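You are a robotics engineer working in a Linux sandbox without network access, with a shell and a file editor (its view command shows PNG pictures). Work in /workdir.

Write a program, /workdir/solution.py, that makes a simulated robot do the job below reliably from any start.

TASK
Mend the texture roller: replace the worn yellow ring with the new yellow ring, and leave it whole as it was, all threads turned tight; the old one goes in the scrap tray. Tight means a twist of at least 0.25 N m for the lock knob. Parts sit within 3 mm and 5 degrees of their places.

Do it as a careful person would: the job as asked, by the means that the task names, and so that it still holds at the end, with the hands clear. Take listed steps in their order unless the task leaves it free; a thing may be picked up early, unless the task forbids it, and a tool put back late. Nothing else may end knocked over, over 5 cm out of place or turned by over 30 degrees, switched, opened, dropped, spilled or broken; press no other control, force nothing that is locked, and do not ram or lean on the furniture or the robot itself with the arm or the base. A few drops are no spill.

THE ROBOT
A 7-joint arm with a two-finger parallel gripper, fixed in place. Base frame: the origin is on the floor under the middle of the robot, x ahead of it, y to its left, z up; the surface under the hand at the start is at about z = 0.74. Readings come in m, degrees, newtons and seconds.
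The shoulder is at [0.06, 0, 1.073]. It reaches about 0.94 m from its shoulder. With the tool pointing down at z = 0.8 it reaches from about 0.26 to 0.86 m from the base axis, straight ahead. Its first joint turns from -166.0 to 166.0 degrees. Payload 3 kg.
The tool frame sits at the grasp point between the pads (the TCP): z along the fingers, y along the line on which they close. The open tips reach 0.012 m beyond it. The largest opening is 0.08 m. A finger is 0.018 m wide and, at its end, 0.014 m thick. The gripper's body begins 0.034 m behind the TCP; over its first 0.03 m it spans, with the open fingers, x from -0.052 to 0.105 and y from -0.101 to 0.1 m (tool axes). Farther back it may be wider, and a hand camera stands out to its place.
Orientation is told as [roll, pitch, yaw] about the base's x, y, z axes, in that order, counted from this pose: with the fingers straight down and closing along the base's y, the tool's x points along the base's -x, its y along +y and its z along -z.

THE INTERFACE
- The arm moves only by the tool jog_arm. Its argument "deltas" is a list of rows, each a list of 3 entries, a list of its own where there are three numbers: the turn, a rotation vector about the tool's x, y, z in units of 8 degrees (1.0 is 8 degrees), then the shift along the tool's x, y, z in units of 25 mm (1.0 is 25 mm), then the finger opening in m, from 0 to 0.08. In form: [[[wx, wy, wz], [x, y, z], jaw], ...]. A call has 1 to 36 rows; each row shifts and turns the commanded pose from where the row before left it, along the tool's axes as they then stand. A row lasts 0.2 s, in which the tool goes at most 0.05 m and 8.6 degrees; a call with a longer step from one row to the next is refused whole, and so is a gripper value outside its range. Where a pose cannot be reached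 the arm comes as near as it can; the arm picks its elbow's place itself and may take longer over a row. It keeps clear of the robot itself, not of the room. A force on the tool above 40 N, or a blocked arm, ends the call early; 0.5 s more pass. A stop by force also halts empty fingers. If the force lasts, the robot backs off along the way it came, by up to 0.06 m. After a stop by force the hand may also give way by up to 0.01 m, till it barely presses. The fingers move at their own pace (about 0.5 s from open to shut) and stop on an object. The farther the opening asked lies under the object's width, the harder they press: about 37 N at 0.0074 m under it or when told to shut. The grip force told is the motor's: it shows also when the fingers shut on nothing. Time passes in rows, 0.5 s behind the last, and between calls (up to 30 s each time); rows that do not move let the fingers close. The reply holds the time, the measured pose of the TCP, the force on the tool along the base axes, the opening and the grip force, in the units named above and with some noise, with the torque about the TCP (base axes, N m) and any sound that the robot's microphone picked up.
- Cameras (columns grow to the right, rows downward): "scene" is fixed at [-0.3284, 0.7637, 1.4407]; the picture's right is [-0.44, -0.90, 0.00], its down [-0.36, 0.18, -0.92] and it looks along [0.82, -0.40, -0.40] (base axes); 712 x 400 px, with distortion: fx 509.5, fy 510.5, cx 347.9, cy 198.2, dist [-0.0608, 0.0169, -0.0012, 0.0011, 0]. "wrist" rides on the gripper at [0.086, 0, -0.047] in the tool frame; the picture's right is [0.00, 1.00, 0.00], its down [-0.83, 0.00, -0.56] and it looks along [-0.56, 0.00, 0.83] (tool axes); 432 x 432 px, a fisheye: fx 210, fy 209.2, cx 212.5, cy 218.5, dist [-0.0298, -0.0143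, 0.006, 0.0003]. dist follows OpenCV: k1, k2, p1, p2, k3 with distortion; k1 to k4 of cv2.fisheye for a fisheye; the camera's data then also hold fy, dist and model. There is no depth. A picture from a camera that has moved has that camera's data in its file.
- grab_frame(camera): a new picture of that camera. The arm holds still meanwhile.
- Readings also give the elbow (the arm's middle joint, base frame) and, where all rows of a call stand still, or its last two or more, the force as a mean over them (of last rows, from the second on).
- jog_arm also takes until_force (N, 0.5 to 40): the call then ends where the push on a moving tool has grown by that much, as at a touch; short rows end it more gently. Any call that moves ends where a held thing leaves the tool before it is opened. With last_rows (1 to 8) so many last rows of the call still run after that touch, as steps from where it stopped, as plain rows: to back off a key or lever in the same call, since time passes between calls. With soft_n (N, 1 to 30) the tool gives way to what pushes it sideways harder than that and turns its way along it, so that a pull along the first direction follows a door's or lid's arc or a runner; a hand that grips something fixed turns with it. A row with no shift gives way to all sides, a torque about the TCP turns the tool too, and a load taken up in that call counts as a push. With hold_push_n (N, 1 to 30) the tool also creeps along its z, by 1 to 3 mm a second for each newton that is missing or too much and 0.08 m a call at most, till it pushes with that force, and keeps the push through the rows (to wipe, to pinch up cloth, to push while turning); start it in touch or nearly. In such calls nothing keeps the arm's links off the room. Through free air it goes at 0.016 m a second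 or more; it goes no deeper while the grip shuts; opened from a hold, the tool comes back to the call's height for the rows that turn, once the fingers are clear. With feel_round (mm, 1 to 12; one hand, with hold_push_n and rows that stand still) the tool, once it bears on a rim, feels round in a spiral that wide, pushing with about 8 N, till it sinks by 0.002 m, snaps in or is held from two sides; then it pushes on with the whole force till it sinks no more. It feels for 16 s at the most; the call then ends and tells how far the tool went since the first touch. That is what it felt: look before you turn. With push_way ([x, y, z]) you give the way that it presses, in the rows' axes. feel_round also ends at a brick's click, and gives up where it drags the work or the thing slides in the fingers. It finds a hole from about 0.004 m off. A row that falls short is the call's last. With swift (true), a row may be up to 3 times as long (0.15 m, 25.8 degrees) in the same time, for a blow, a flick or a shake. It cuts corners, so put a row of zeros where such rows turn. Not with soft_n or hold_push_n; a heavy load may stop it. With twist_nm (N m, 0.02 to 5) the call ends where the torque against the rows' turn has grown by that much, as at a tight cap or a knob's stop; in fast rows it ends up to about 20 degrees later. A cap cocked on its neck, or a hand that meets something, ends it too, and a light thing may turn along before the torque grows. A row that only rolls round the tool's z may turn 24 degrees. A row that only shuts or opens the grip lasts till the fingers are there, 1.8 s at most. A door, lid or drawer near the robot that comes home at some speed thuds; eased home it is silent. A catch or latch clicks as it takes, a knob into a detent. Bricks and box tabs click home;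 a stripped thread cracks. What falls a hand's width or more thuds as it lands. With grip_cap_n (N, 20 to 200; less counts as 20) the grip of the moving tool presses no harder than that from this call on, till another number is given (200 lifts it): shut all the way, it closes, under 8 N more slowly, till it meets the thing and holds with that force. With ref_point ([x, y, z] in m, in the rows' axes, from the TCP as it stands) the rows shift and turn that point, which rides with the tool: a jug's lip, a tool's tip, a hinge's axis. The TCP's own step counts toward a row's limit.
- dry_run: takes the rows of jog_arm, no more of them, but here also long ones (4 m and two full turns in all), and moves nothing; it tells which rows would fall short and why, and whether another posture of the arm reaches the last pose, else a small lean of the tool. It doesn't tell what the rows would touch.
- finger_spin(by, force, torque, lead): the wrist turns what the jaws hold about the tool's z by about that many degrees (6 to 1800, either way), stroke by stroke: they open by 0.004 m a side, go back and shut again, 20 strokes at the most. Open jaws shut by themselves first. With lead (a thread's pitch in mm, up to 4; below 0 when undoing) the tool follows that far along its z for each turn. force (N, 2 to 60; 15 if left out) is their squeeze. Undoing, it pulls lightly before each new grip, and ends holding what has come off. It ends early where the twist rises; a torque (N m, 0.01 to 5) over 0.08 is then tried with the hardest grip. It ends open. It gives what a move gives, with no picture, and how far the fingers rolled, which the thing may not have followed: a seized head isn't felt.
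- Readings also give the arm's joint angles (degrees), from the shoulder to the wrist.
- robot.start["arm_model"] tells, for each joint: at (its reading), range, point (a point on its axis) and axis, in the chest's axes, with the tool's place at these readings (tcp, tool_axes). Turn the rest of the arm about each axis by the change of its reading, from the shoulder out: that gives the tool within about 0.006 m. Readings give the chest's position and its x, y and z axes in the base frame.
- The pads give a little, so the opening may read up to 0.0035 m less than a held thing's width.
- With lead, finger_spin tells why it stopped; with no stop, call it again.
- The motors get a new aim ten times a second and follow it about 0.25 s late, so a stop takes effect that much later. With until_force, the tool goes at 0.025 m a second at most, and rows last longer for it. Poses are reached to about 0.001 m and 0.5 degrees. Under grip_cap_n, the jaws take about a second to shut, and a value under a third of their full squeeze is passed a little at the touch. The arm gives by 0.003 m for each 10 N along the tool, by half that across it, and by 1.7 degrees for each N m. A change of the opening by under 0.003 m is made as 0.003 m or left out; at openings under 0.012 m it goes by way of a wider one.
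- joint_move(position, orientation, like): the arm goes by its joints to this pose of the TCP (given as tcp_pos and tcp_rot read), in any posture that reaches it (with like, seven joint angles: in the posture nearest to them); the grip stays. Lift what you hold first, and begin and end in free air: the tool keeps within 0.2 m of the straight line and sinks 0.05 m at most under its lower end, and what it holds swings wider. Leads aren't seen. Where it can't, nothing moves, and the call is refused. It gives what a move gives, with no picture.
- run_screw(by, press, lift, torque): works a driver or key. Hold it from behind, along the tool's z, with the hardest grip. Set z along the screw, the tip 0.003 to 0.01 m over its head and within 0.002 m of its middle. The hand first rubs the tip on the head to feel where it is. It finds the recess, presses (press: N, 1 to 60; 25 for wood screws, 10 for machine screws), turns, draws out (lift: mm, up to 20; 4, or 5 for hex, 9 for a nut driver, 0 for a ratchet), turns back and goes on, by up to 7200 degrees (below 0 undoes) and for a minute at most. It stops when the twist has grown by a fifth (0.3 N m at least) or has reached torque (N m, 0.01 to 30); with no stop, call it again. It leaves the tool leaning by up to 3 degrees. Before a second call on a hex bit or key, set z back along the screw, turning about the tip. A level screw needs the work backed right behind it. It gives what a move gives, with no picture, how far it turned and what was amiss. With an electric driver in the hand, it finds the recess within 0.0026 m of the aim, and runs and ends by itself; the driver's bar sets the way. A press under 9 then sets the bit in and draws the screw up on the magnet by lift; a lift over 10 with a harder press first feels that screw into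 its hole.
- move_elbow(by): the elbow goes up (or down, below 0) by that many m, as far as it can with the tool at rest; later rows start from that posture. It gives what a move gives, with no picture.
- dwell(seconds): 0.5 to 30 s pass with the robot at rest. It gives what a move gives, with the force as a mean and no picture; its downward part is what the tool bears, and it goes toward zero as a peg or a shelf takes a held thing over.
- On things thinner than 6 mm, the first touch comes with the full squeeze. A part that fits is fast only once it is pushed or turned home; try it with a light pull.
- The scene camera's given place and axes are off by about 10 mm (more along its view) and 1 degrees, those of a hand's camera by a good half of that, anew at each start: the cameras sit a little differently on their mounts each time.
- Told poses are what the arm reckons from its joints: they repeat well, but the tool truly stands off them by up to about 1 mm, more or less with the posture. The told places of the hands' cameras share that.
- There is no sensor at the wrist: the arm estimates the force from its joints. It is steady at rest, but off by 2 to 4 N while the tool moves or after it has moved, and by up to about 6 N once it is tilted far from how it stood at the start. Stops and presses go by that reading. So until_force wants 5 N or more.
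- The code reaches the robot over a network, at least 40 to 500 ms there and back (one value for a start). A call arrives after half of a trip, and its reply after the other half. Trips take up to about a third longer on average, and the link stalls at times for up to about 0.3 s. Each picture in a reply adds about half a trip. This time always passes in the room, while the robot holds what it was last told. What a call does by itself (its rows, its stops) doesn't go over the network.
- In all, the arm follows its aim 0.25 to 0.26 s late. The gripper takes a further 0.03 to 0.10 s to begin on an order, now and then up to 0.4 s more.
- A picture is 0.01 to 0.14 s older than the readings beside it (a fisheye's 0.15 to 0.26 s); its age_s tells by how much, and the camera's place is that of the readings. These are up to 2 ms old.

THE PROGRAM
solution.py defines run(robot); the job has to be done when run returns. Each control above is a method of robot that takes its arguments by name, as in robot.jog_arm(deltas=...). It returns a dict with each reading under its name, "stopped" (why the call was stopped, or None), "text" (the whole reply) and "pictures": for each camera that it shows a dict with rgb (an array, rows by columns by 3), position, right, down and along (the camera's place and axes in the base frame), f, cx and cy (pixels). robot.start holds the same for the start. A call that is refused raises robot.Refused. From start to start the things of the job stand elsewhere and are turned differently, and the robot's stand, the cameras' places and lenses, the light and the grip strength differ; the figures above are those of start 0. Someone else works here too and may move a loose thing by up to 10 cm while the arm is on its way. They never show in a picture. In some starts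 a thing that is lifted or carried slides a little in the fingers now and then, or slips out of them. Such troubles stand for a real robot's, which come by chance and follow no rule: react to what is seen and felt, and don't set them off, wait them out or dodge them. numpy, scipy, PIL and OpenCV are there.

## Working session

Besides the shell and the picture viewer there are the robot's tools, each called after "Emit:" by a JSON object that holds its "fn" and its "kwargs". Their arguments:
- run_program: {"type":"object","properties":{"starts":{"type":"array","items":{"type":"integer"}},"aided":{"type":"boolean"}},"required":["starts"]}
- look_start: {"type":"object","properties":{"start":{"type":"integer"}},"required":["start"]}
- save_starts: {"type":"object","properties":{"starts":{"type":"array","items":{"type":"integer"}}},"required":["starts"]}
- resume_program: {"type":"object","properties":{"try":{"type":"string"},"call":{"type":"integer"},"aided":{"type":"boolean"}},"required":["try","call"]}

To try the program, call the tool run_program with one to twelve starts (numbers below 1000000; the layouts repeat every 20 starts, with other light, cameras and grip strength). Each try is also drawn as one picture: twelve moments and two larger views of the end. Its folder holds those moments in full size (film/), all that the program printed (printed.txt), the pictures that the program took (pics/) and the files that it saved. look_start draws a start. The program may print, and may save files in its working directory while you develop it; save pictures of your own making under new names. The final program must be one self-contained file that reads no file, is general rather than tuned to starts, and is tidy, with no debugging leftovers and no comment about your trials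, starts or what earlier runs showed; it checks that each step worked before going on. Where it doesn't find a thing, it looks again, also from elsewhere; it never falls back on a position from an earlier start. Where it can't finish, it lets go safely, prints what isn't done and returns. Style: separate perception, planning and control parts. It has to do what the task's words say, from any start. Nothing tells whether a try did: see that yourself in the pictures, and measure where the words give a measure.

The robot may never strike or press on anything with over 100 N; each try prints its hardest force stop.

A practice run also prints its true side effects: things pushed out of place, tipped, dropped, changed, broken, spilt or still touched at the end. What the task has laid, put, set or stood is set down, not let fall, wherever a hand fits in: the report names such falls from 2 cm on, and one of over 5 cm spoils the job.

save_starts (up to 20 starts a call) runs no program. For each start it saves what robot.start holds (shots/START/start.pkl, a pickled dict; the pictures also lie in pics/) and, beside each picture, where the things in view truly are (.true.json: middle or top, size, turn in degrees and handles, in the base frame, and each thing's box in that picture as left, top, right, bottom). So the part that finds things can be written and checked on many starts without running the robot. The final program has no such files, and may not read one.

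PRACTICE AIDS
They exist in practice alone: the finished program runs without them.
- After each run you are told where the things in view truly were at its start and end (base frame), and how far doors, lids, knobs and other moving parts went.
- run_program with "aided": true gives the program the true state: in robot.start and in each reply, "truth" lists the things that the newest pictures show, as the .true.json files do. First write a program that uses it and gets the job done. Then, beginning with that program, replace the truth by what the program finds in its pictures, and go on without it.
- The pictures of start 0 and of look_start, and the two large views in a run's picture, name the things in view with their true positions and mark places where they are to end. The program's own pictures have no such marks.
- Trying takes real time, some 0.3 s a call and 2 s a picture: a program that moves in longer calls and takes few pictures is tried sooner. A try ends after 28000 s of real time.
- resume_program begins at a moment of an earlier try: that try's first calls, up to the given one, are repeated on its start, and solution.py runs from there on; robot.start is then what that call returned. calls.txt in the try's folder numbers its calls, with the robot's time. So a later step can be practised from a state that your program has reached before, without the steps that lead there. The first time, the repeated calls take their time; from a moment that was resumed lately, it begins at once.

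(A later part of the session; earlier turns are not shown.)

View /workdir/view/scene0.png

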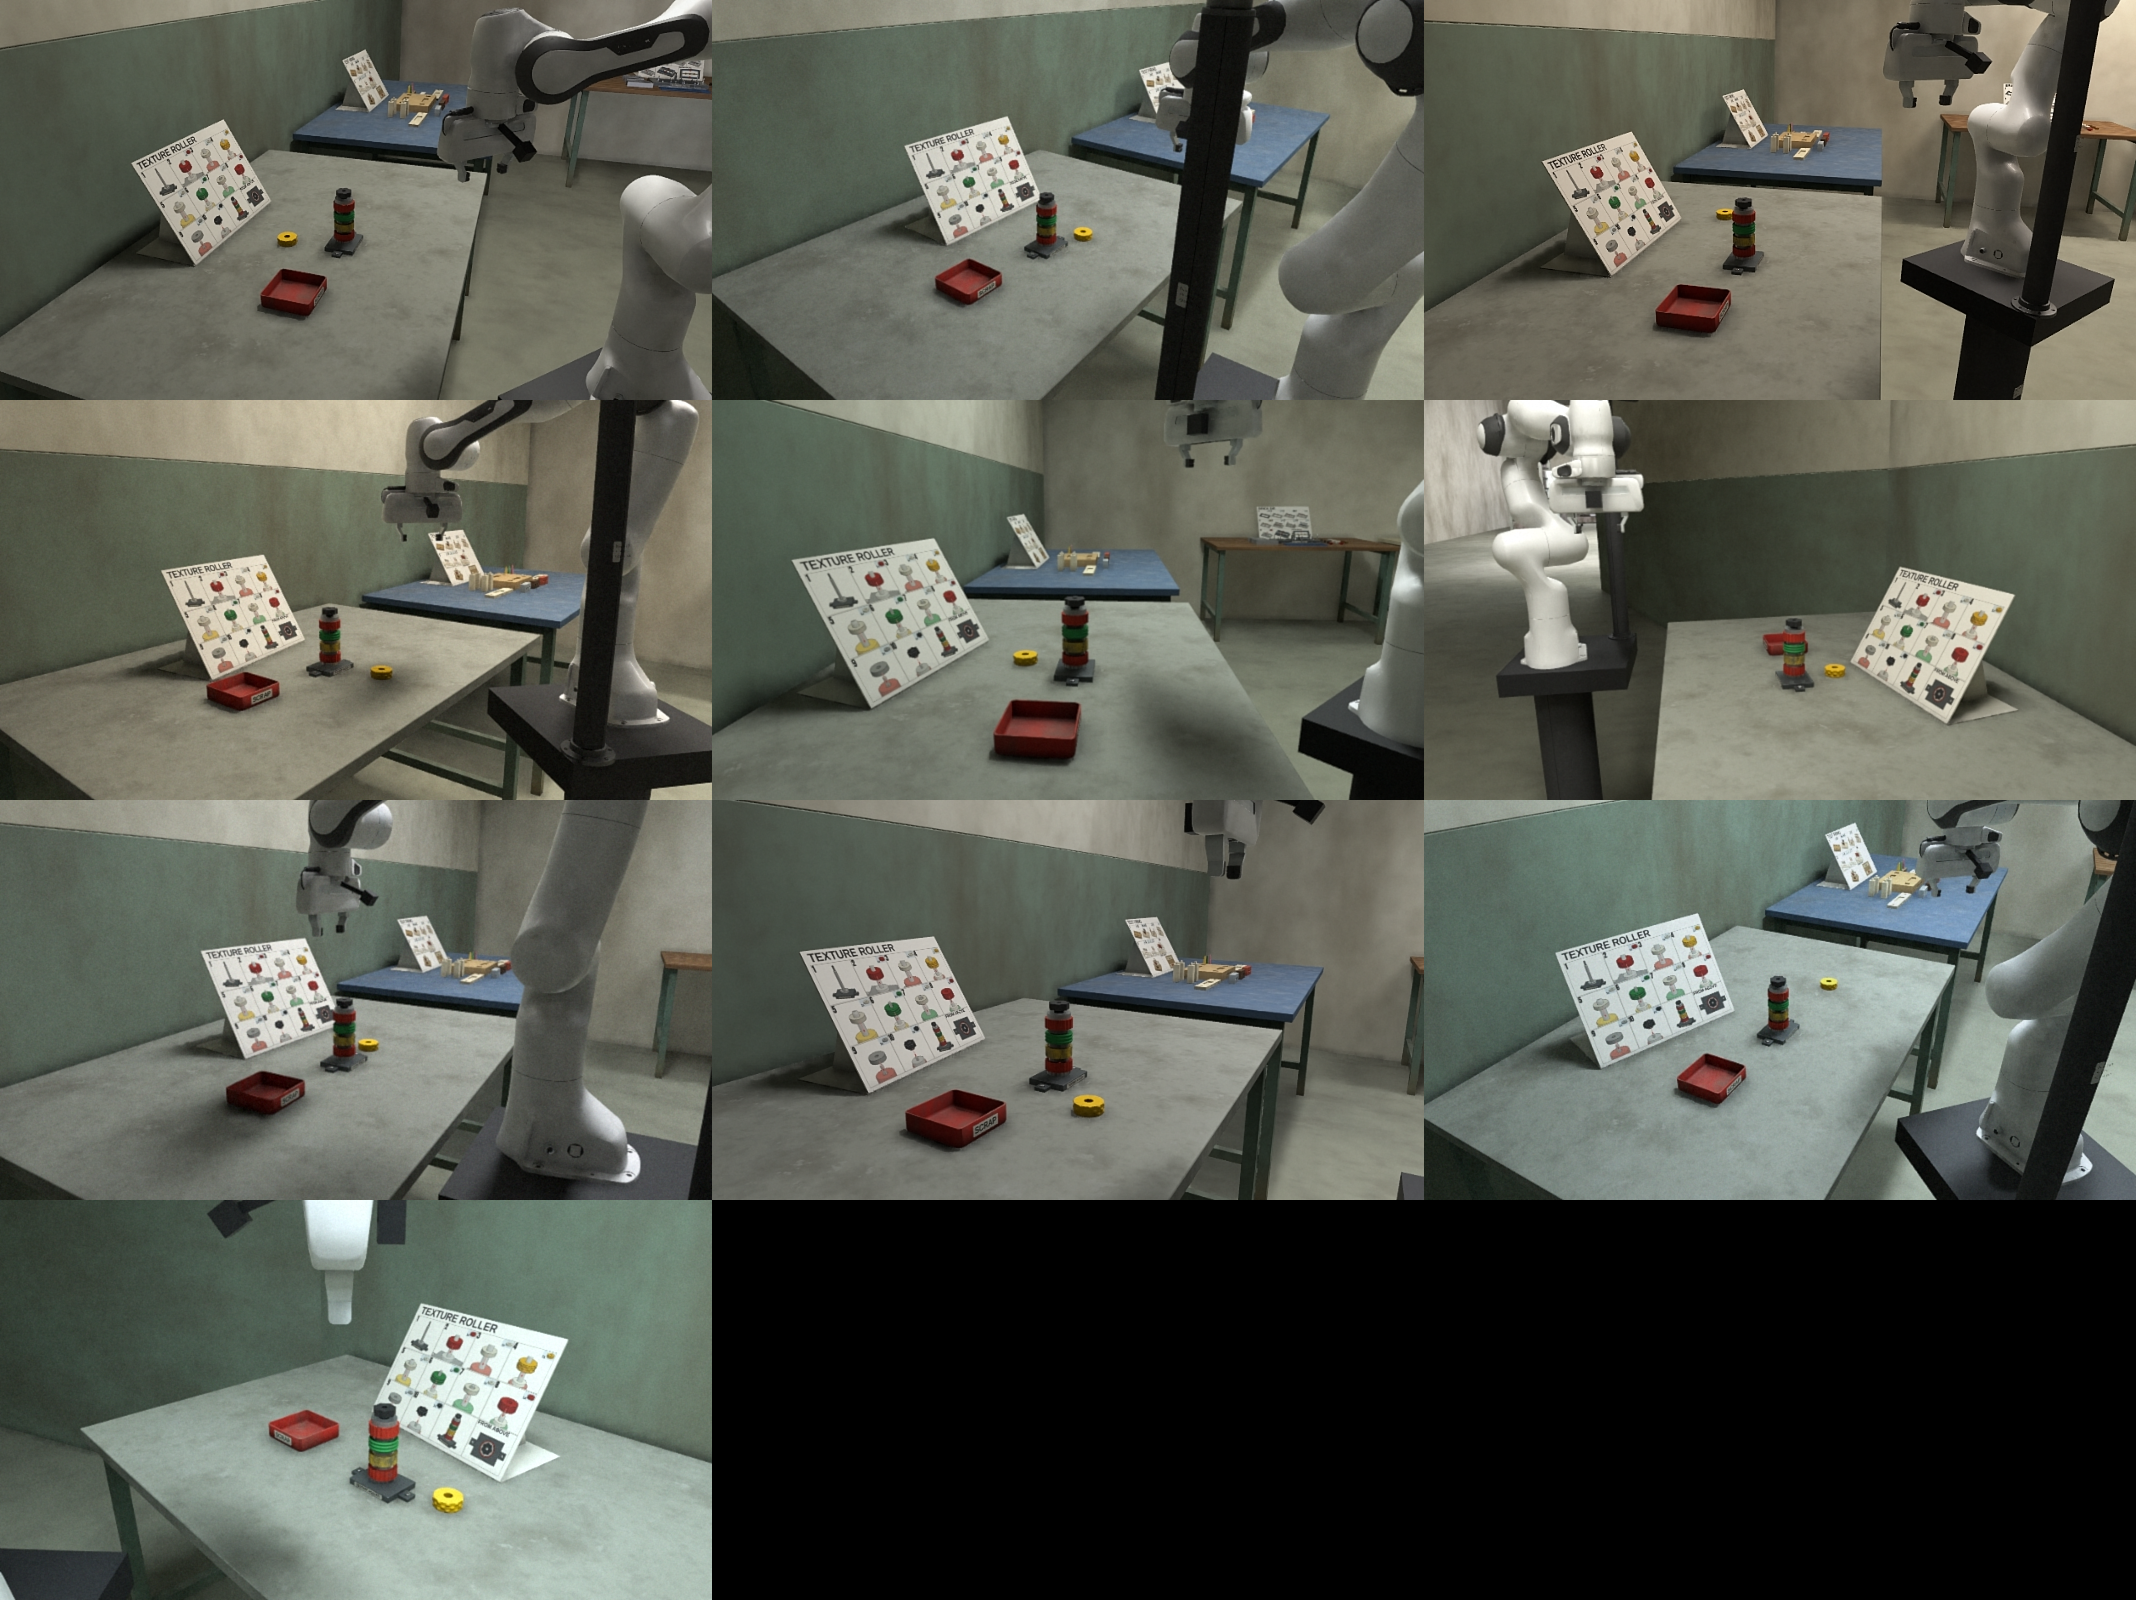

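View /workdir/view/scene1.png

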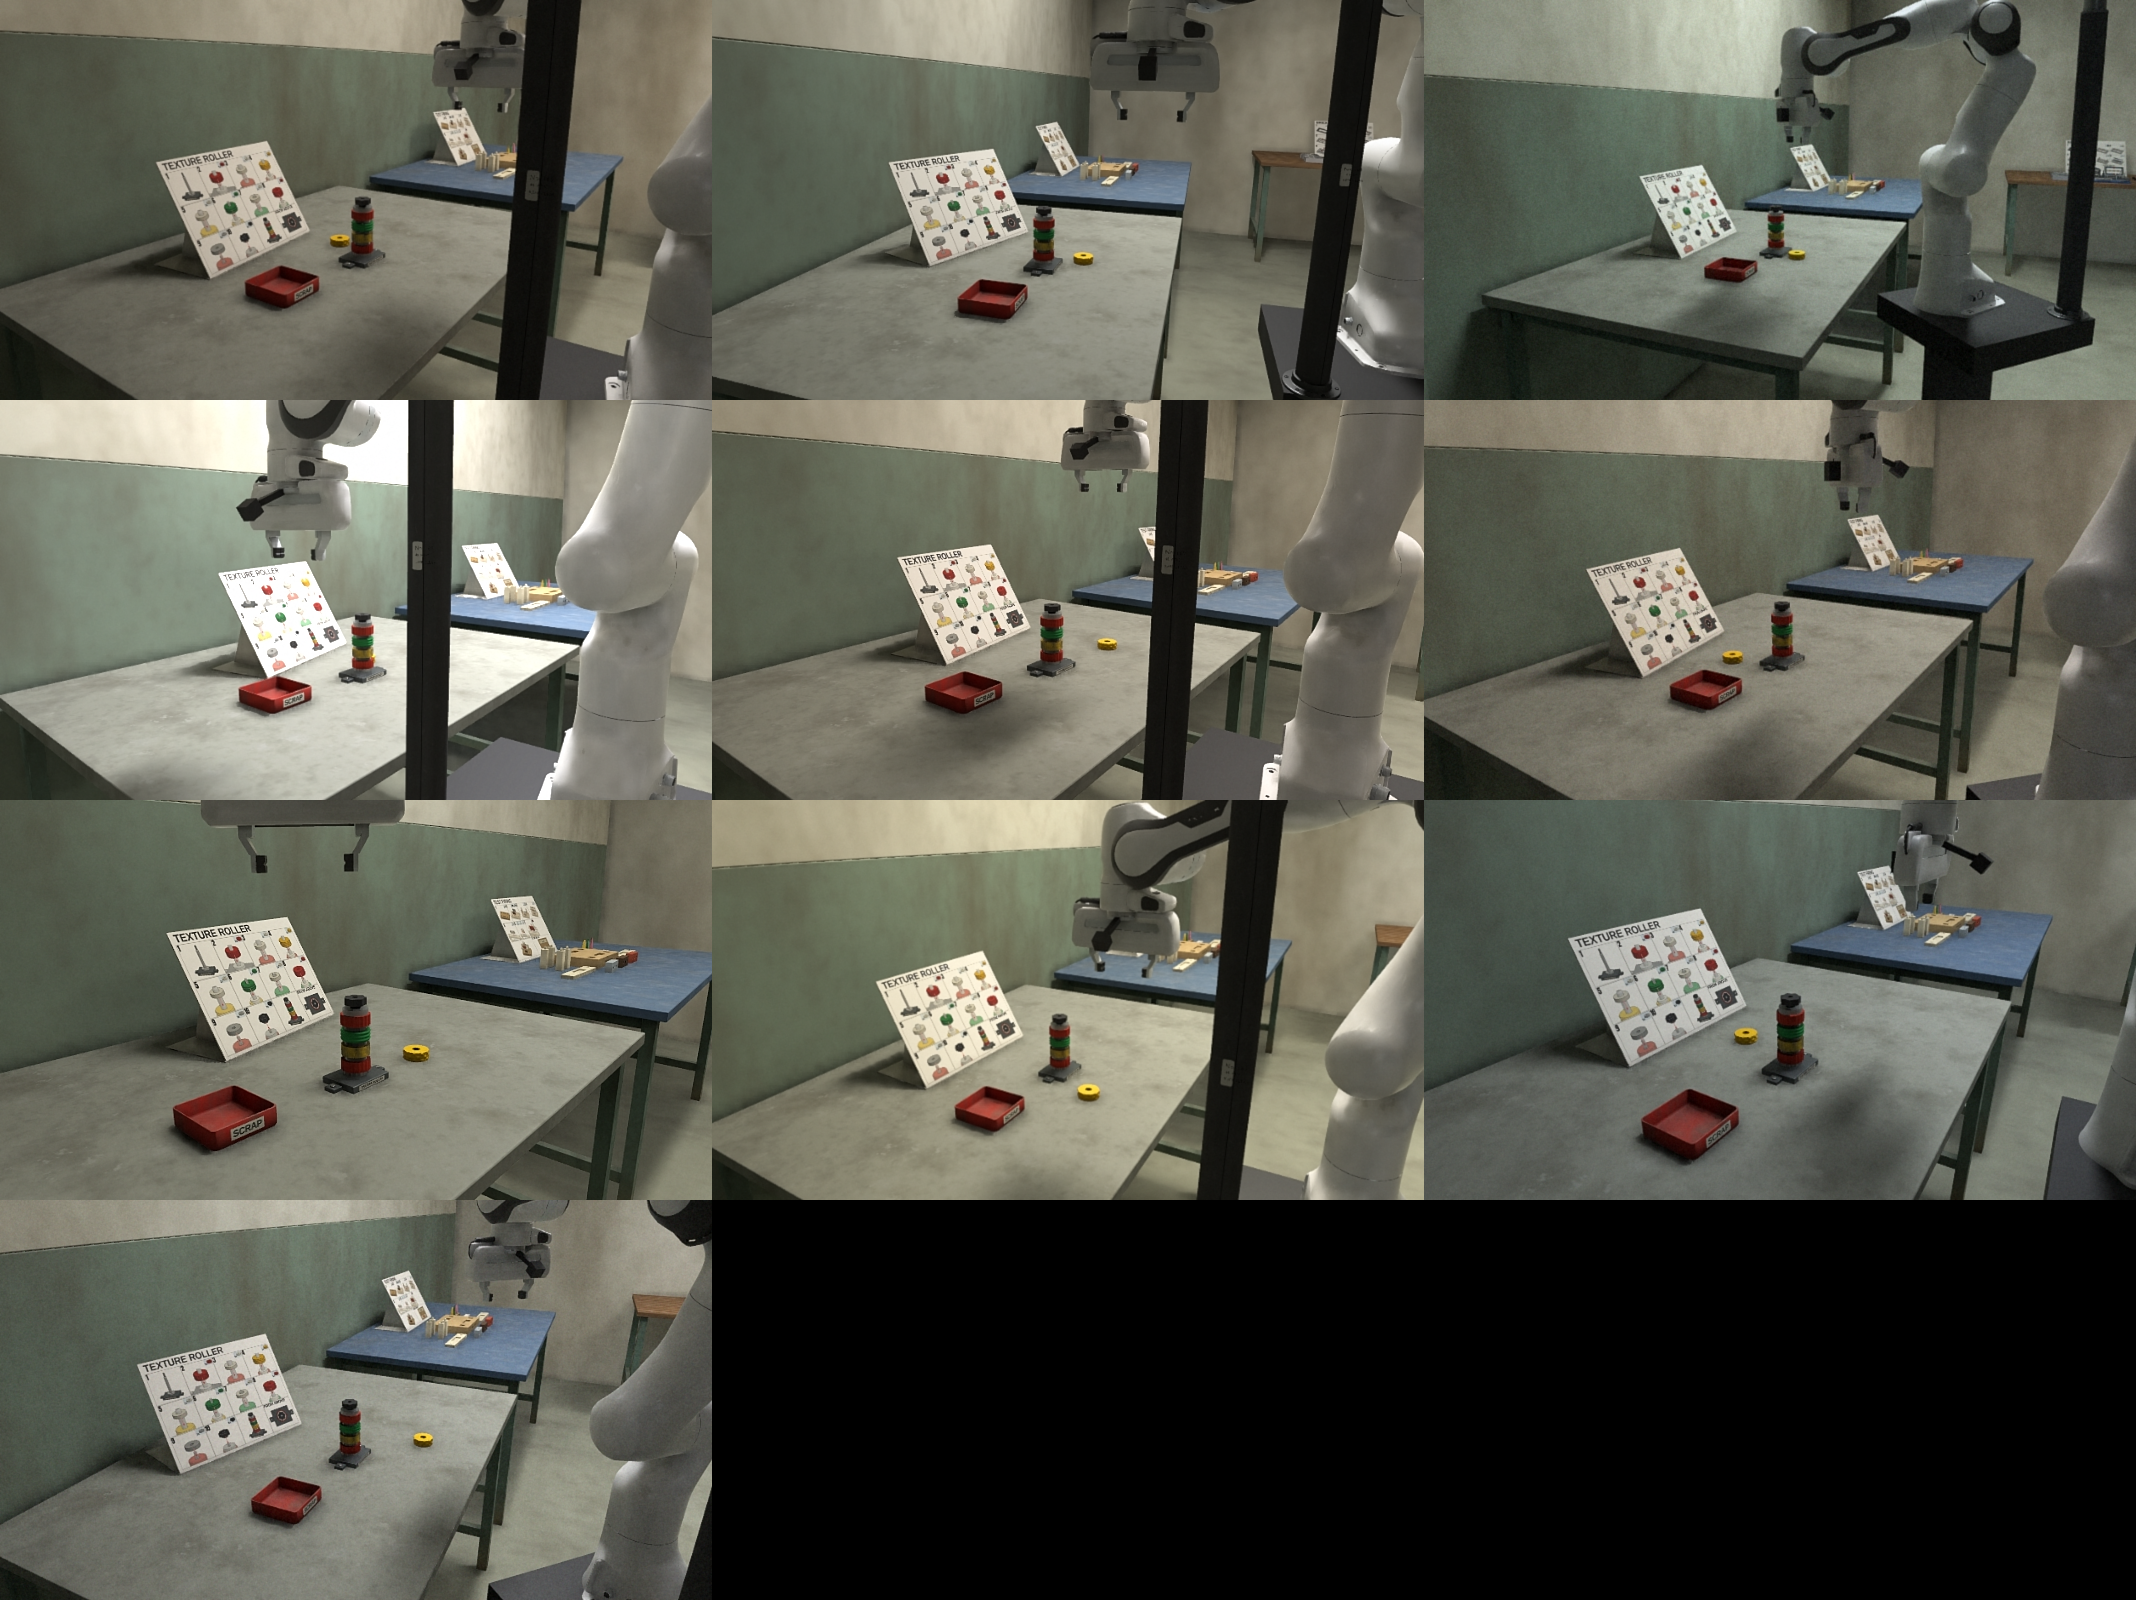

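View /workdir/view/wrist.png

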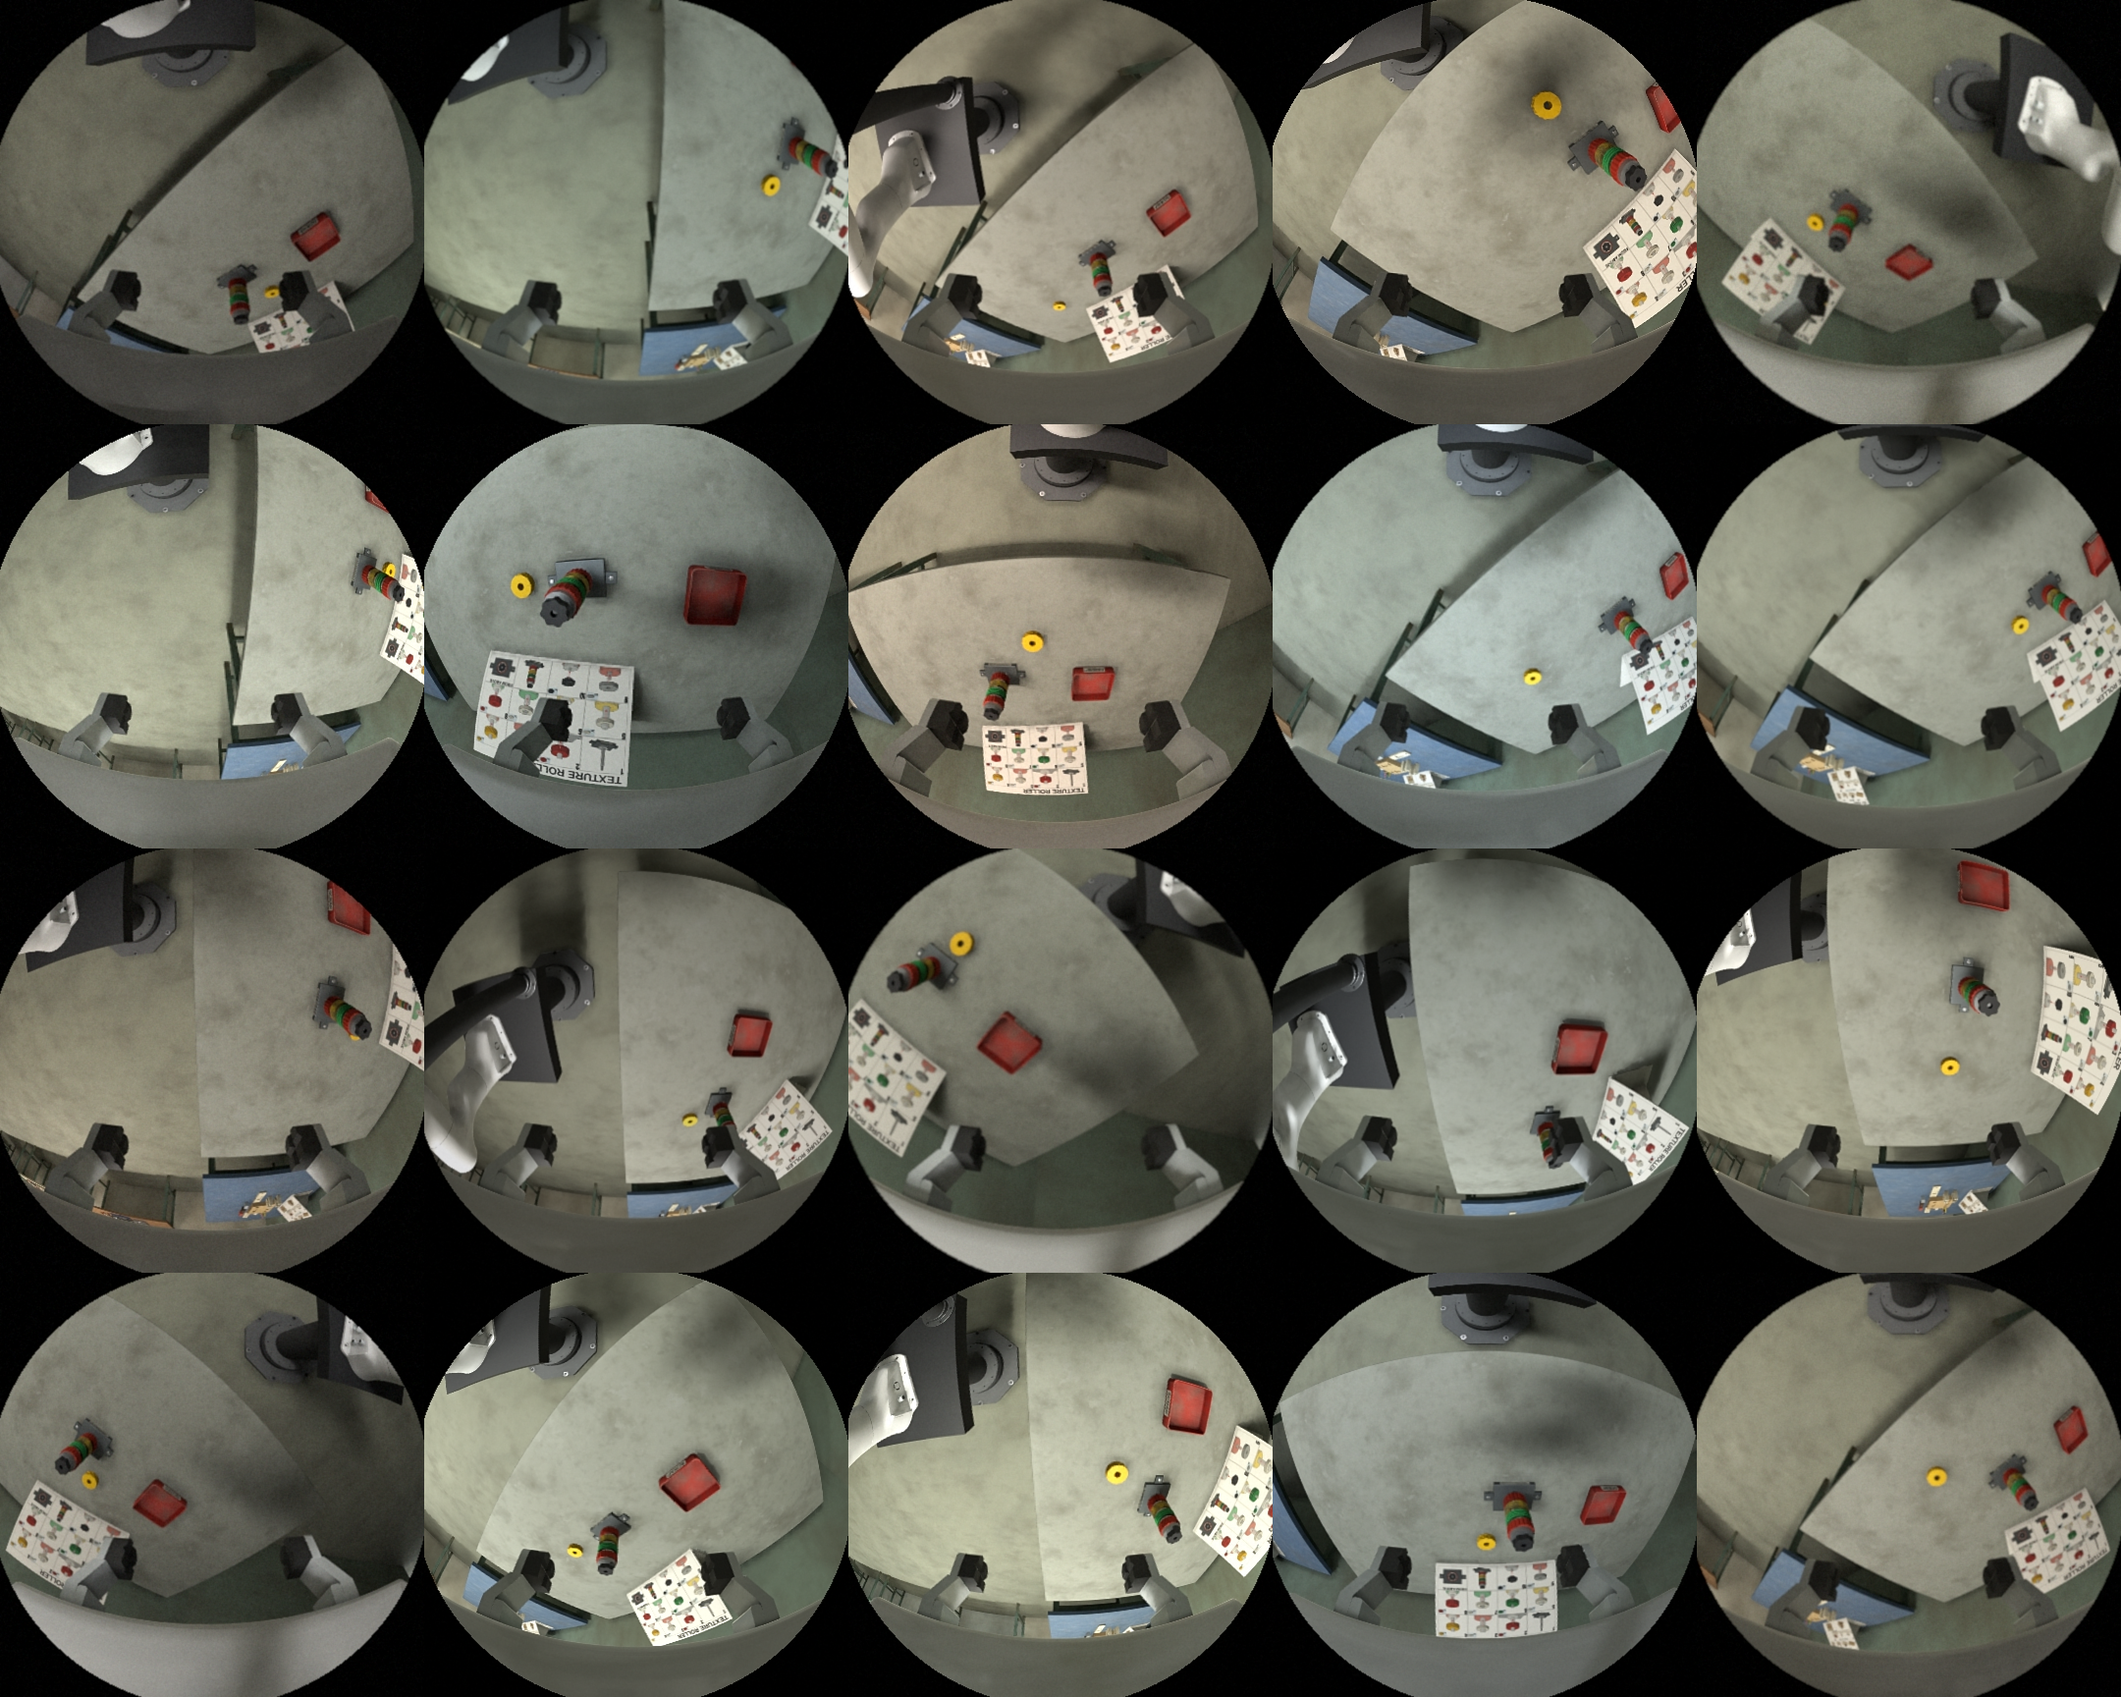

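```bash
cd /workdir; python3 -c "
import cv2,numpy as np
a=cv2.imread('shots/9/pics/000_scene.png')[90:330,330:590]
b=cv2.imread('shots/16/pics/000_scene.png')[100:340,150:450]
cv2.imwrite('view/z.png',np.hstack([cv2.resize(x,None,fx=3.6,fy=3.6,interpolation=cv2.INTER_CUBIC) for x in (a,b)]))
"

```

```text
(no output)
```

View /workdir/view/z.png

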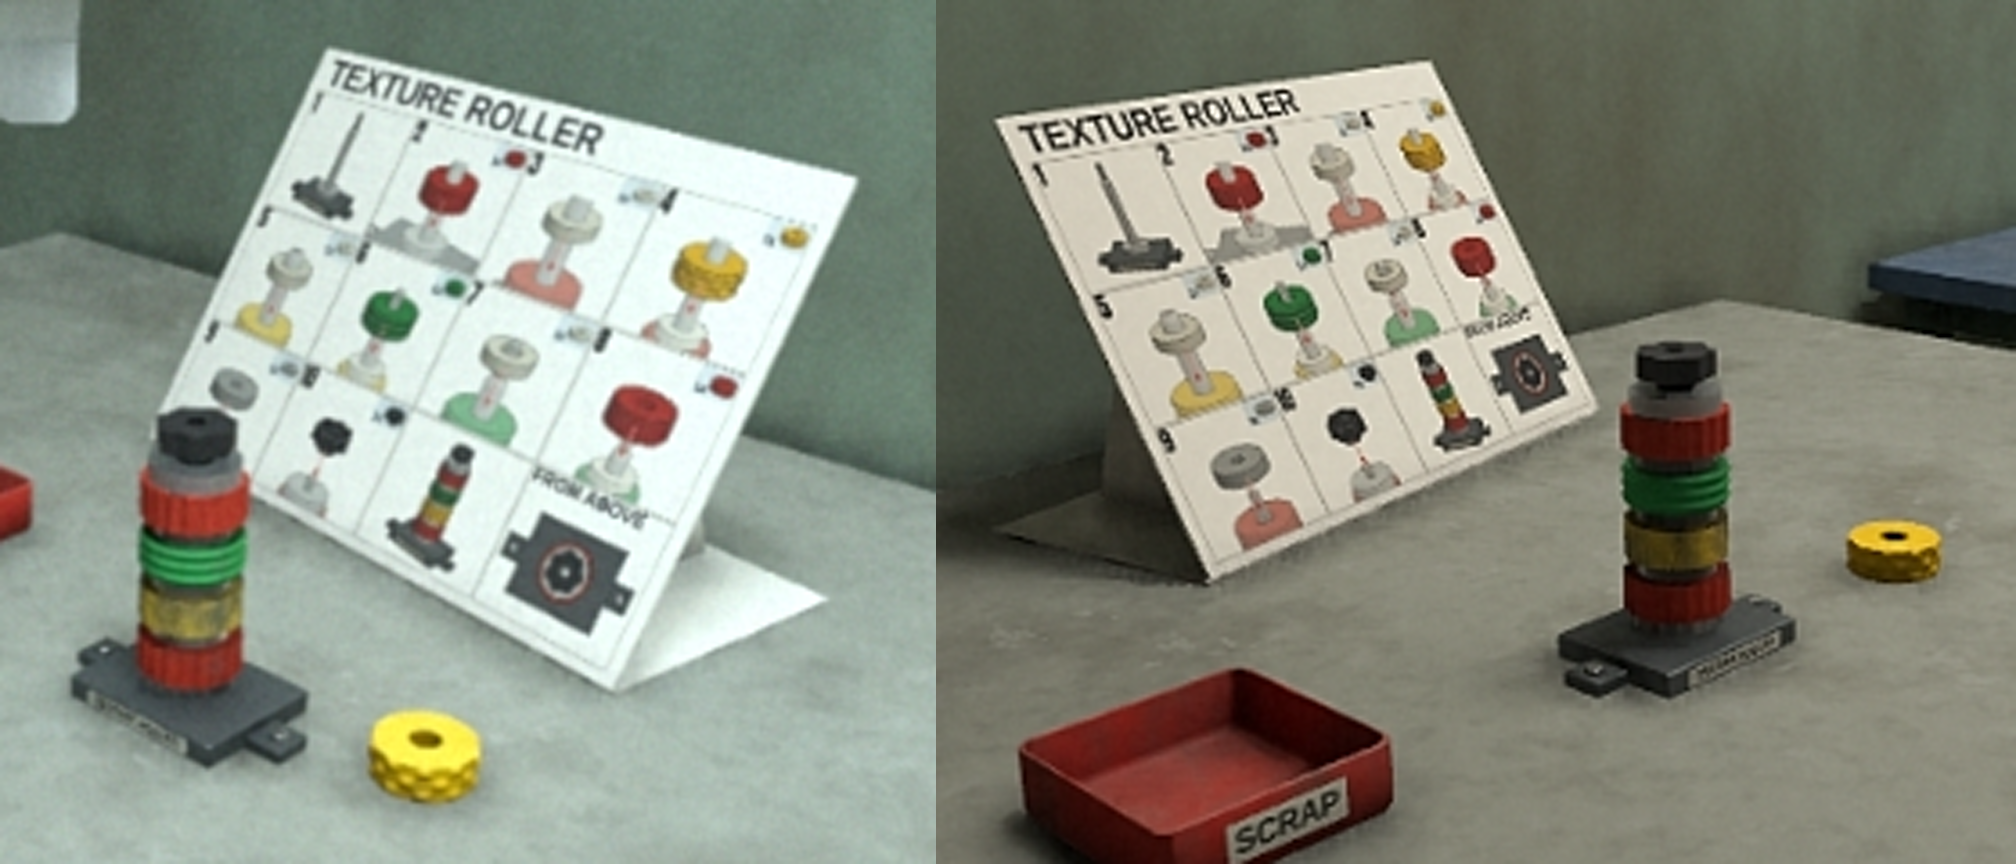

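```bash
cd /workdir; mkdir -p dev; cat > dev/base.py <<'EOF'
import numpy as np, cv2, pickle
from scipy.spatial.transform import Rotation as Rot
R0 = np.diag([-1.0, 1.0, -1.0])
def rot_of(rpy): return Rot.from_euler('xyz', rpy, degrees=True).as_matrix() @ R0
def rpy_of(R): return Rot.from_matrix(R @ R0.T).as_euler('xyz', degrees=True)
def Rz(d): return Rot.from_euler('z', d, degrees=True).as_matrix()
def Ry(d): return Rot.from_euler('y', d, degrees=True).as_matrix()
def tool(yaw, lean):
    # lean>0: fingers point toward heading `yaw`, camera side down
    return Rz(yaw) @ Ry(-lean) @ R0
class Arm:
    def __init__(s, robot):
        s.r = robot; s.last = robot.start; s.jaw = 0.08; s.n = 0
    @property
    def p(s): return np.array(s.last['tcp_pos'], float)
    @property
    def R(s): return rot_of(s.last['tcp_rot'])
    def call(s, name, **k):
        out = getattr(s.r, name)(**k)
        if 'tcp_pos' in out: s.last = out
        return out
    def rows(s, p, R, step=0.03, turn=6.0, jaw=None):
        p0, Ra = s.p, s.R
        rv = Rot.from_matrix(Ra.T @ R).as_rotvec()
        n = int(max(1, np.ceil(np.linalg.norm(p - p0) / step), np.ceil(np.degrees(np.linalg.norm(rv)) / turn)))
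        rows = []
        for i in range(n):
            Ri = Ra @ Rot.from_rotvec(rv * i / n).as_matrix()
            rows.append([list(np.degrees(rv) / n / 8), list(Ri.T @ (p - p0) / n / 0.025), s.jaw if jaw is None else jaw])
        return rows
    def go(s, p, R=None, step=0.03, turn=6.0, **k):
        p = np.array(p, float); R = s.R if R is None else R
        rows = s.rows(p, R, step, turn)
        for i in range(0, len(rows), 36):
            out = s.call('jog_arm', deltas=rows[i:i+36], **k)
            if out['stopped']: break
        print('go', np.round(p,4), '->', out['tcp_pos'], out['tcp_rot'], 'err %.1fmm %.2fdeg' % (1e3*np.linalg.norm(s.p-p), np.degrees(Rot.from_matrix(s.R.T@R).magnitude())), 'F', out['ft_force'], 'q', out['joint angles'], out['stopped'])
        return out
    def grip(s, w, **k):
        s.jaw = w
        out = s.call('jog_arm', deltas=[[[0,0,0],[0,0,0],w]], **k)
        print('grip', w, out['width'], out['finger_force'], out['ft_force'], out['tcp_pos'], out['stopped'])
        return out
    def snap(s, cam='wrist', tag=''):
        out = s.call('grab_frame', camera=cam)
        s.n += 1
        pickle.dump(out, open('snap_%03d_%s%s.pkl' % (s.n, cam, tag), 'wb'))
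        return out
def thing(o, name):
    return [t for t in o['truth'] if t['name'] == name]
EOF
cat dev/base.py > solution.py; cat >> solution.py <<'EOF'
def run(robot):
    a = Arm(robot)
    print(robot.start.keys()); print(robot.start['truth'])
    k = np.array(thing(robot.start, 'lock knob')[0]['centre'])
    cam = robot.start['pictures']['scene']
    c = cam['position'] + 0.42*cam['along']
    print(c)
    o = a.go([c[0], c[1], 1.03], tool(0,0))
    print(o['text']); print(o.keys(), o['pictures'].keys())
    d = c-cam['position']; h = np.degrees(np.arctan2(d[1], d[0]))
    a.go([c[0], c[1], 1.06], tool(h-90,0)); a.snap('scene')
    a.go([c[0], c[1], 1.06], tool(h,0)); a.snap('scene')
    yaw = np.degrees(np.arctan2(k[1], k[0]-0.06))
    u = Rz(yaw) @ [1,0,0]
    a.go([c[0], c[1], 1.06], tool(yaw,0))
    a.go(k + [0,0,0.1], tool(yaw,0)); a.snap()
    a.go(k + [0,0,0.04], tool(yaw,0)); a.snap()
    a.go(k + [0,0,0.003], tool(yaw,0), step=0.01); a.snap()
    o = a.call('finger_spin', by=-720, lead=-1.5, force=30, torque=1.0); print(o['text'])
    o = a.snap(); print(o['truth'])
EOF
```

```text
(no output)
```

Emit:
{"fn": "run_program", "kwargs": {"starts": [9], "aided": true}}

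```text
start 9: the program ran to its end; ended at 74 s after 14 calls; force stops 0; side effects: none; picture: runs/002_start9/film.png
truly, at the start (base frame, m): red ring middle [0.569, 0.428, 0.776], turned -45.0 degrees; white spacer middle [0.569, 0.428, 0.79], turned -45.0 degrees; new yellow ring middle [0.683, 0.363, 0.75], turned 106.0 degrees; white spacer middle [0.569, 0.428, 0.819], turned -45.0 degrees; green ring middle [0.569, 0.428, 0.834], turned -45.0 degrees; white spacer middle [0.569, 0.428, 0.848], turned -45.0 degrees; red ring middle [0.569, 0.428, 0.863], turned -45.0 degrees; end flange middle [0.569, 0.428, 0.878], turned -45.0 degrees; lock knob middle [0.569, 0.428, 0.893], turned -45.0 degrees; worn yellow ring middle [0.569, 0.428, 0.805], turned -45.0 degrees; scrap tray top [0.4, 0.64, 0.744], turned -45.0 degrees
truly, at the end (base frame, m): red ring middle [0.569, 0.428, 0.776], turned -45.0 degrees; white spacer middle [0.569, 0.428, 0.79], turned -45.0 degrees; new yellow ring middle [0.683, 0.363, 0.75], turned 106.0 degrees; white spacer middle [0.569, 0.428, 0.819], turned -45.0 degrees; green ring middle [0.569, 0.428, 0.834], turned -45.0 degrees; white spacer middle [0.569, 0.428, 0.848], turned -45.0 degrees; red ring middle [0.569, 0.428, 0.863], turned -45.0 degrees; end flange middle [0.569, 0.428, 0.878], turned -45.0 degrees; lock knob middle [0.569, 0.428, 0.896], turned -45.0 degrees; worn yellow ring middle [0.569, 0.428, 0.805], turned -45.0 degrees; scrap tray top [0.4, 0.64, 0.744], turned -45.0 degrees; leaflet middle [0.757, 0.664, 0.873], turned -55.0 degrees; scrap tray middle [0.4, 0.64, 0.757], turned -45.0 degrees
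687, 0.4281, 0.9937] [0.0, 0.1, 40.3] err 0.8mm 0.26deg F [-0.9, -0.6, -0.8] q [27.7, 25.0, 14.4, 96.5, -7.0, 59.5, 4.1] None
go [0.569 0.428 0.933] -> [0.5681, 0.4275, 0.9324] [0.0, 0.1, 40.3] err 1.2mm 0.26deg F [-0.6, 0.7, 0.0] q [28.1, 29.2, 13.7, 99.5, -8.4, 52.4, 5.0] None
go [0.569 0.428 0.896] -> [0.5687, 0.429, 0.8952] [0.0, 0.1, 39.8] err 1.3mm 0.28deg F [-1.1, 0.8, 0.5] q [28.6, 32.7, 13.0, 99.8, -9.3, 48.7, 6.1] None
t: 73.6
tcp_pos: [0.5688, 0.4272, 0.8987]
tcp_rot: [-1.0, 0.5, -140.5]
ft_force: [-1.4, 1.6, -1.9]
mean force: [-1.45, 1.47, -1.86]
ft_torque: [-0.21, -0.03, 0.08]
width: 0.0608
finger_force: 0.1
joint angles: [2.2, 40.8, 44.0, 99.2, -33.0, 53.4, -160.2]
elbow: [0.309, 0.0669, 1.2741]
chest position: [0.0001, -0.0, 1.073]
chest axes: [[1.0, 0.0, 0.0], [0.0, 1.0, 0.0], [0.0, 0.0, 1.0]]
fingers rolled: -720.0
strokes: 5
[{'name': 'red ring', 'centre': [0.569, 0.428, 0.776], 'size': [0.055, 0.055, 0.02], 'yaw': -45.0, 'tilt': 0, 'foot_top_z': [0.766, 0.786]}, {'name': 'white spacer', 'centre': [0.569, 0.428, 0.79], 'size': [0.04, 0.04, 0.009], 'yaw': -45.0, 'tilt': 0, 'foot_top_z': [0.786, 0.795]}, {'name': 'new yellow ring', 'centre': [0.683, 0.363, 0.75], 'size': [0.055, 0.055, 0.02], 'yaw': 106.0, 'tilt': 0, 'foot_top_z': [0.74, 0.76]}, {'name': 'white spacer', 'centre': [0.569, 0.428, 0.819], 'size': [0.04, 0.04, 0.009], 'yaw': -45.0, 'tilt': 0, 'foot_top_z': [0.815, 0.824]}, {'name': 'green ring', 'centre': [0.569, 0.428, 0.834], 'size': [0.055, 0.055, 0.02], 'yaw': -45.0, 'tilt': 0, 'foot_top_z': [0.824, 0.844]}, {'name': 'red ring', 'centre': [0.569, 0.428, 0.863], 'size': [0.055, 0.055, 0.02], 'yaw': -45.0, 'tilt': 0, 'foot_top_z': [0.853, 0.873]}, {'name': 'end flange', 'centre': [0.569, 0.428, 0.878], 'size': [0.048, 0.048, 0.01], 'yaw': -45.0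, 'tilt': 0, 'foot_top_z': [0.873, 0.883]}, {'name': 'lock knob', 'centre': [0.569, 0.428, 0.896], 'size': [0.04, 0.04, 0.02], 'yaw': -45.0, 'tilt': 0, 'foot_top_z': [0.886, 0.906]}, {'name': 'worn yellow ring', 'centre': [0.569, 0.428, 0.805], 'size': [0.055, 0.055, 0.02], 'yaw': -45.0, 'tilt': 0, 'foot_top_z': [0.795, 0.815]}, {'name': 'scrap tray', 'top': [0.4, 0.64, 0.744], 'size': [0.114, 0.114], 'yaw': -45.0}, {'name': 'leaflet', 'centre': [0.757, 0.664, 0.873], 'size': [0.42, 0.193, 0.265], 'yaw': -55.0, 'tilt': 0, 'foot_top_z': [0.74, 1.005]}, {'name': 'scrap tray', 'centre': [0.4, 0.64, 0.757], 'size': [0.12, 0.12, 0.034], 'yaw': -45.0, 'tilt': 0, 'foot_top_z': [0.74, 0.774]}]
```

```bash
cd /workdir; ls runs/002_start9 runs/002_start9/*/; cat runs/002_start9/calls.txt | cut -c1-200; grep -v "^\[{" runs/002_start9/printed.txt | cut -c1-250
```

```text
runs/002_start9:
calls.txt
film
film.png
pics
printed.txt
snap_001_scene.pkl
snap_002_scene.pkl
snap_003_wrist.pkl
snap_004_wrist.pkl
snap_005_wrist.pkl
snap_006_wrist.pkl
solution.py

runs/002_start9/film/:
00_0s.png
01_0s.png
02_3s.png
03_3s.png
04_8s.png
05_8s.png
06_15s.png
07_15s.png
08_74s.png
09_74s.png
10_74s.png
11_74s.png

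runs/002_start9/pics/:
000_scene.json
000_scene.png
000_wrist.json
000_wrist.png
003_scene.json
003_scene.png
005_scene.json
005_scene.png
009_wrist.json
009_wrist.png
011_wrist.json
011_wrist.png
013_wrist.json
013_wrist.png
016_wrist.json
016_wrist.png
1 1.9 s jog_arm
2 2.9 s jog_arm
3 3.2 s grab_frame
4 7.2 s jog_arm
5 7.5 s grab_frame
6 10.3 s jog_arm
7 15.1 s jog_arm
8 15.3 s grab_frame
9 17.6 s jog_arm
10 18.0 s grab_frame
11 19.7 s jog_arm
12 20.0 s grab_frame
13 73.6 s finger_spin
14 73.9 s grab_frame
dict_keys(['stopped', 'text', 't', 'tcp_pos', 'tcp_rot', 'ft_force', 'ft_torque', 'width', 'finger_force', 'joint angles', 'elbow', 'chest position', 'chest axes', 'truth', 'pictures', 'arm_model'])
[ 0.490584 -0.021426  1.093326]
go [ 0.4906 -0.0214  1.03  ] -> [0.4904, -0.0211, 1.0304] [0.1, 0.0, -0.2] err 0.5mm 0.22deg F [-0.7, 1.8, 0.8] q [-0.5, -17.2, -2.3, 143.6, -0.7, 53.6, -2.1] None
t: 1.9
tcp_pos: [0.4904, -0.0211, 1.0304]
tcp_rot: [0.1, 0.0, -0.2]
ft_force: [-0.7, 1.8, 0.8]
ft_torque: [-0.33, 0.0, 0.24]
width: 0.08
finger_force: 0.0
joint angles: [-0.5, -17.2, -2.3, 143.6, -0.7, 53.6, -2.1]
elbow: [0.0451, -0.003, 1.3989]
joints allow a turn about the tool's z of: [130.0, -250.0]
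chest position: [0.0001, -0.0, 1.073]
chest axes: [[1.0, 0.0, 0.0], [0.0, 1.0, 0.0], [0.0, 0.0, 1.0]]
dict_keys(['stopped', 'text', 't', 'tcp_pos', 'tcp_rot', 'ft_force', 'ft_torque', 'width', 'finger_force', 'joint angles', 'elbow', "joints allow a turn about the tool's z of", 'chest position', 'chest axes', 'truth', 'pictures']) dict_keys([])
go [ 0.4906 -0.0214  1.06  ] -> [0.4903, -0.0216, 1.0599] [0.1, 0.1, 1.6] err 0.3mm 0.16deg F [0.1, 0.8, -1.7] q [-0.3, -19.3, -2.5, 141.0, -0.9, 58.5, -3.7] None
go [ 0.4906 -0.0214  1.06  ] -> [0.4904, -0.0216, 1.0595] [0.1, 0.2, 91.8] err 0.6mm 0.36deg F [-0.7, 2.0, -0.1] q [12.3, -19.9, -14.3, 141.0, -5.9, 58.6, -89.9] None
go [ 0.4906 -0.0214  1.06  ] -> [0.4907, -0.0216, 1.0604] [0.0, -0.2, 39.7] err 0.5mm 0.41deg F [0.0, 1.5, 0.4] q [4.8, -19.6, -7.3, 141.0, -2.7, 58.3, -40.4] None
go [0.569 0.428 0.993] -> [0.5687, 0.4281, 0.9937] [0.0, 0.1, 40.3] err 0.8mm 0.26deg F [-0.9, -0.6, -0.8] q [27.7, 25.0, 14.4, 96.5, -7.0, 59.5, 4.1] None
go [0.569 0.428 0.933] -> [0.5681, 0.4275, 0.9324] [0.0, 0.1, 40.3] err 1.2mm 0.26deg F [-0.6, 0.7, 0.0] q [28.1, 29.2, 13.7, 99.5, -8.4, 52.4, 5.0] None
go [0.569 0.428 0.896] -> [0.5687, 0.429, 0.8952] [0.0, 0.1, 39.8] err 1.3mm 0.28deg F [-1.1, 0.8, 0.5] q [28.6, 32.7, 13.0, 99.8, -9.3, 48.7, 6.1] None
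t: 73.6
tcp_pos: [0.5688, 0.4272, 0.8987]
tcp_rot: [-1.0, 0.5, -140.5]
ft_force: [-1.4, 1.6, -1.9]
mean force: [-1.45, 1.47, -1.86]
ft_torque: [-0.21, -0.03, 0.08]
width: 0.0608
finger_force: 0.1
joint angles: [2.2, 40.8, 44.0, 99.2, -33.0, 53.4, -160.2]
elbow: [0.309, 0.0669, 1.2741]
chest position: [0.0001, -0.0, 1.073]
chest axes: [[1.0, 0.0, 0.0], [0.0, 1.0, 0.0], [0.0, 0.0, 1.0]]
fingers rolled: -720.0
strokes: 5
```

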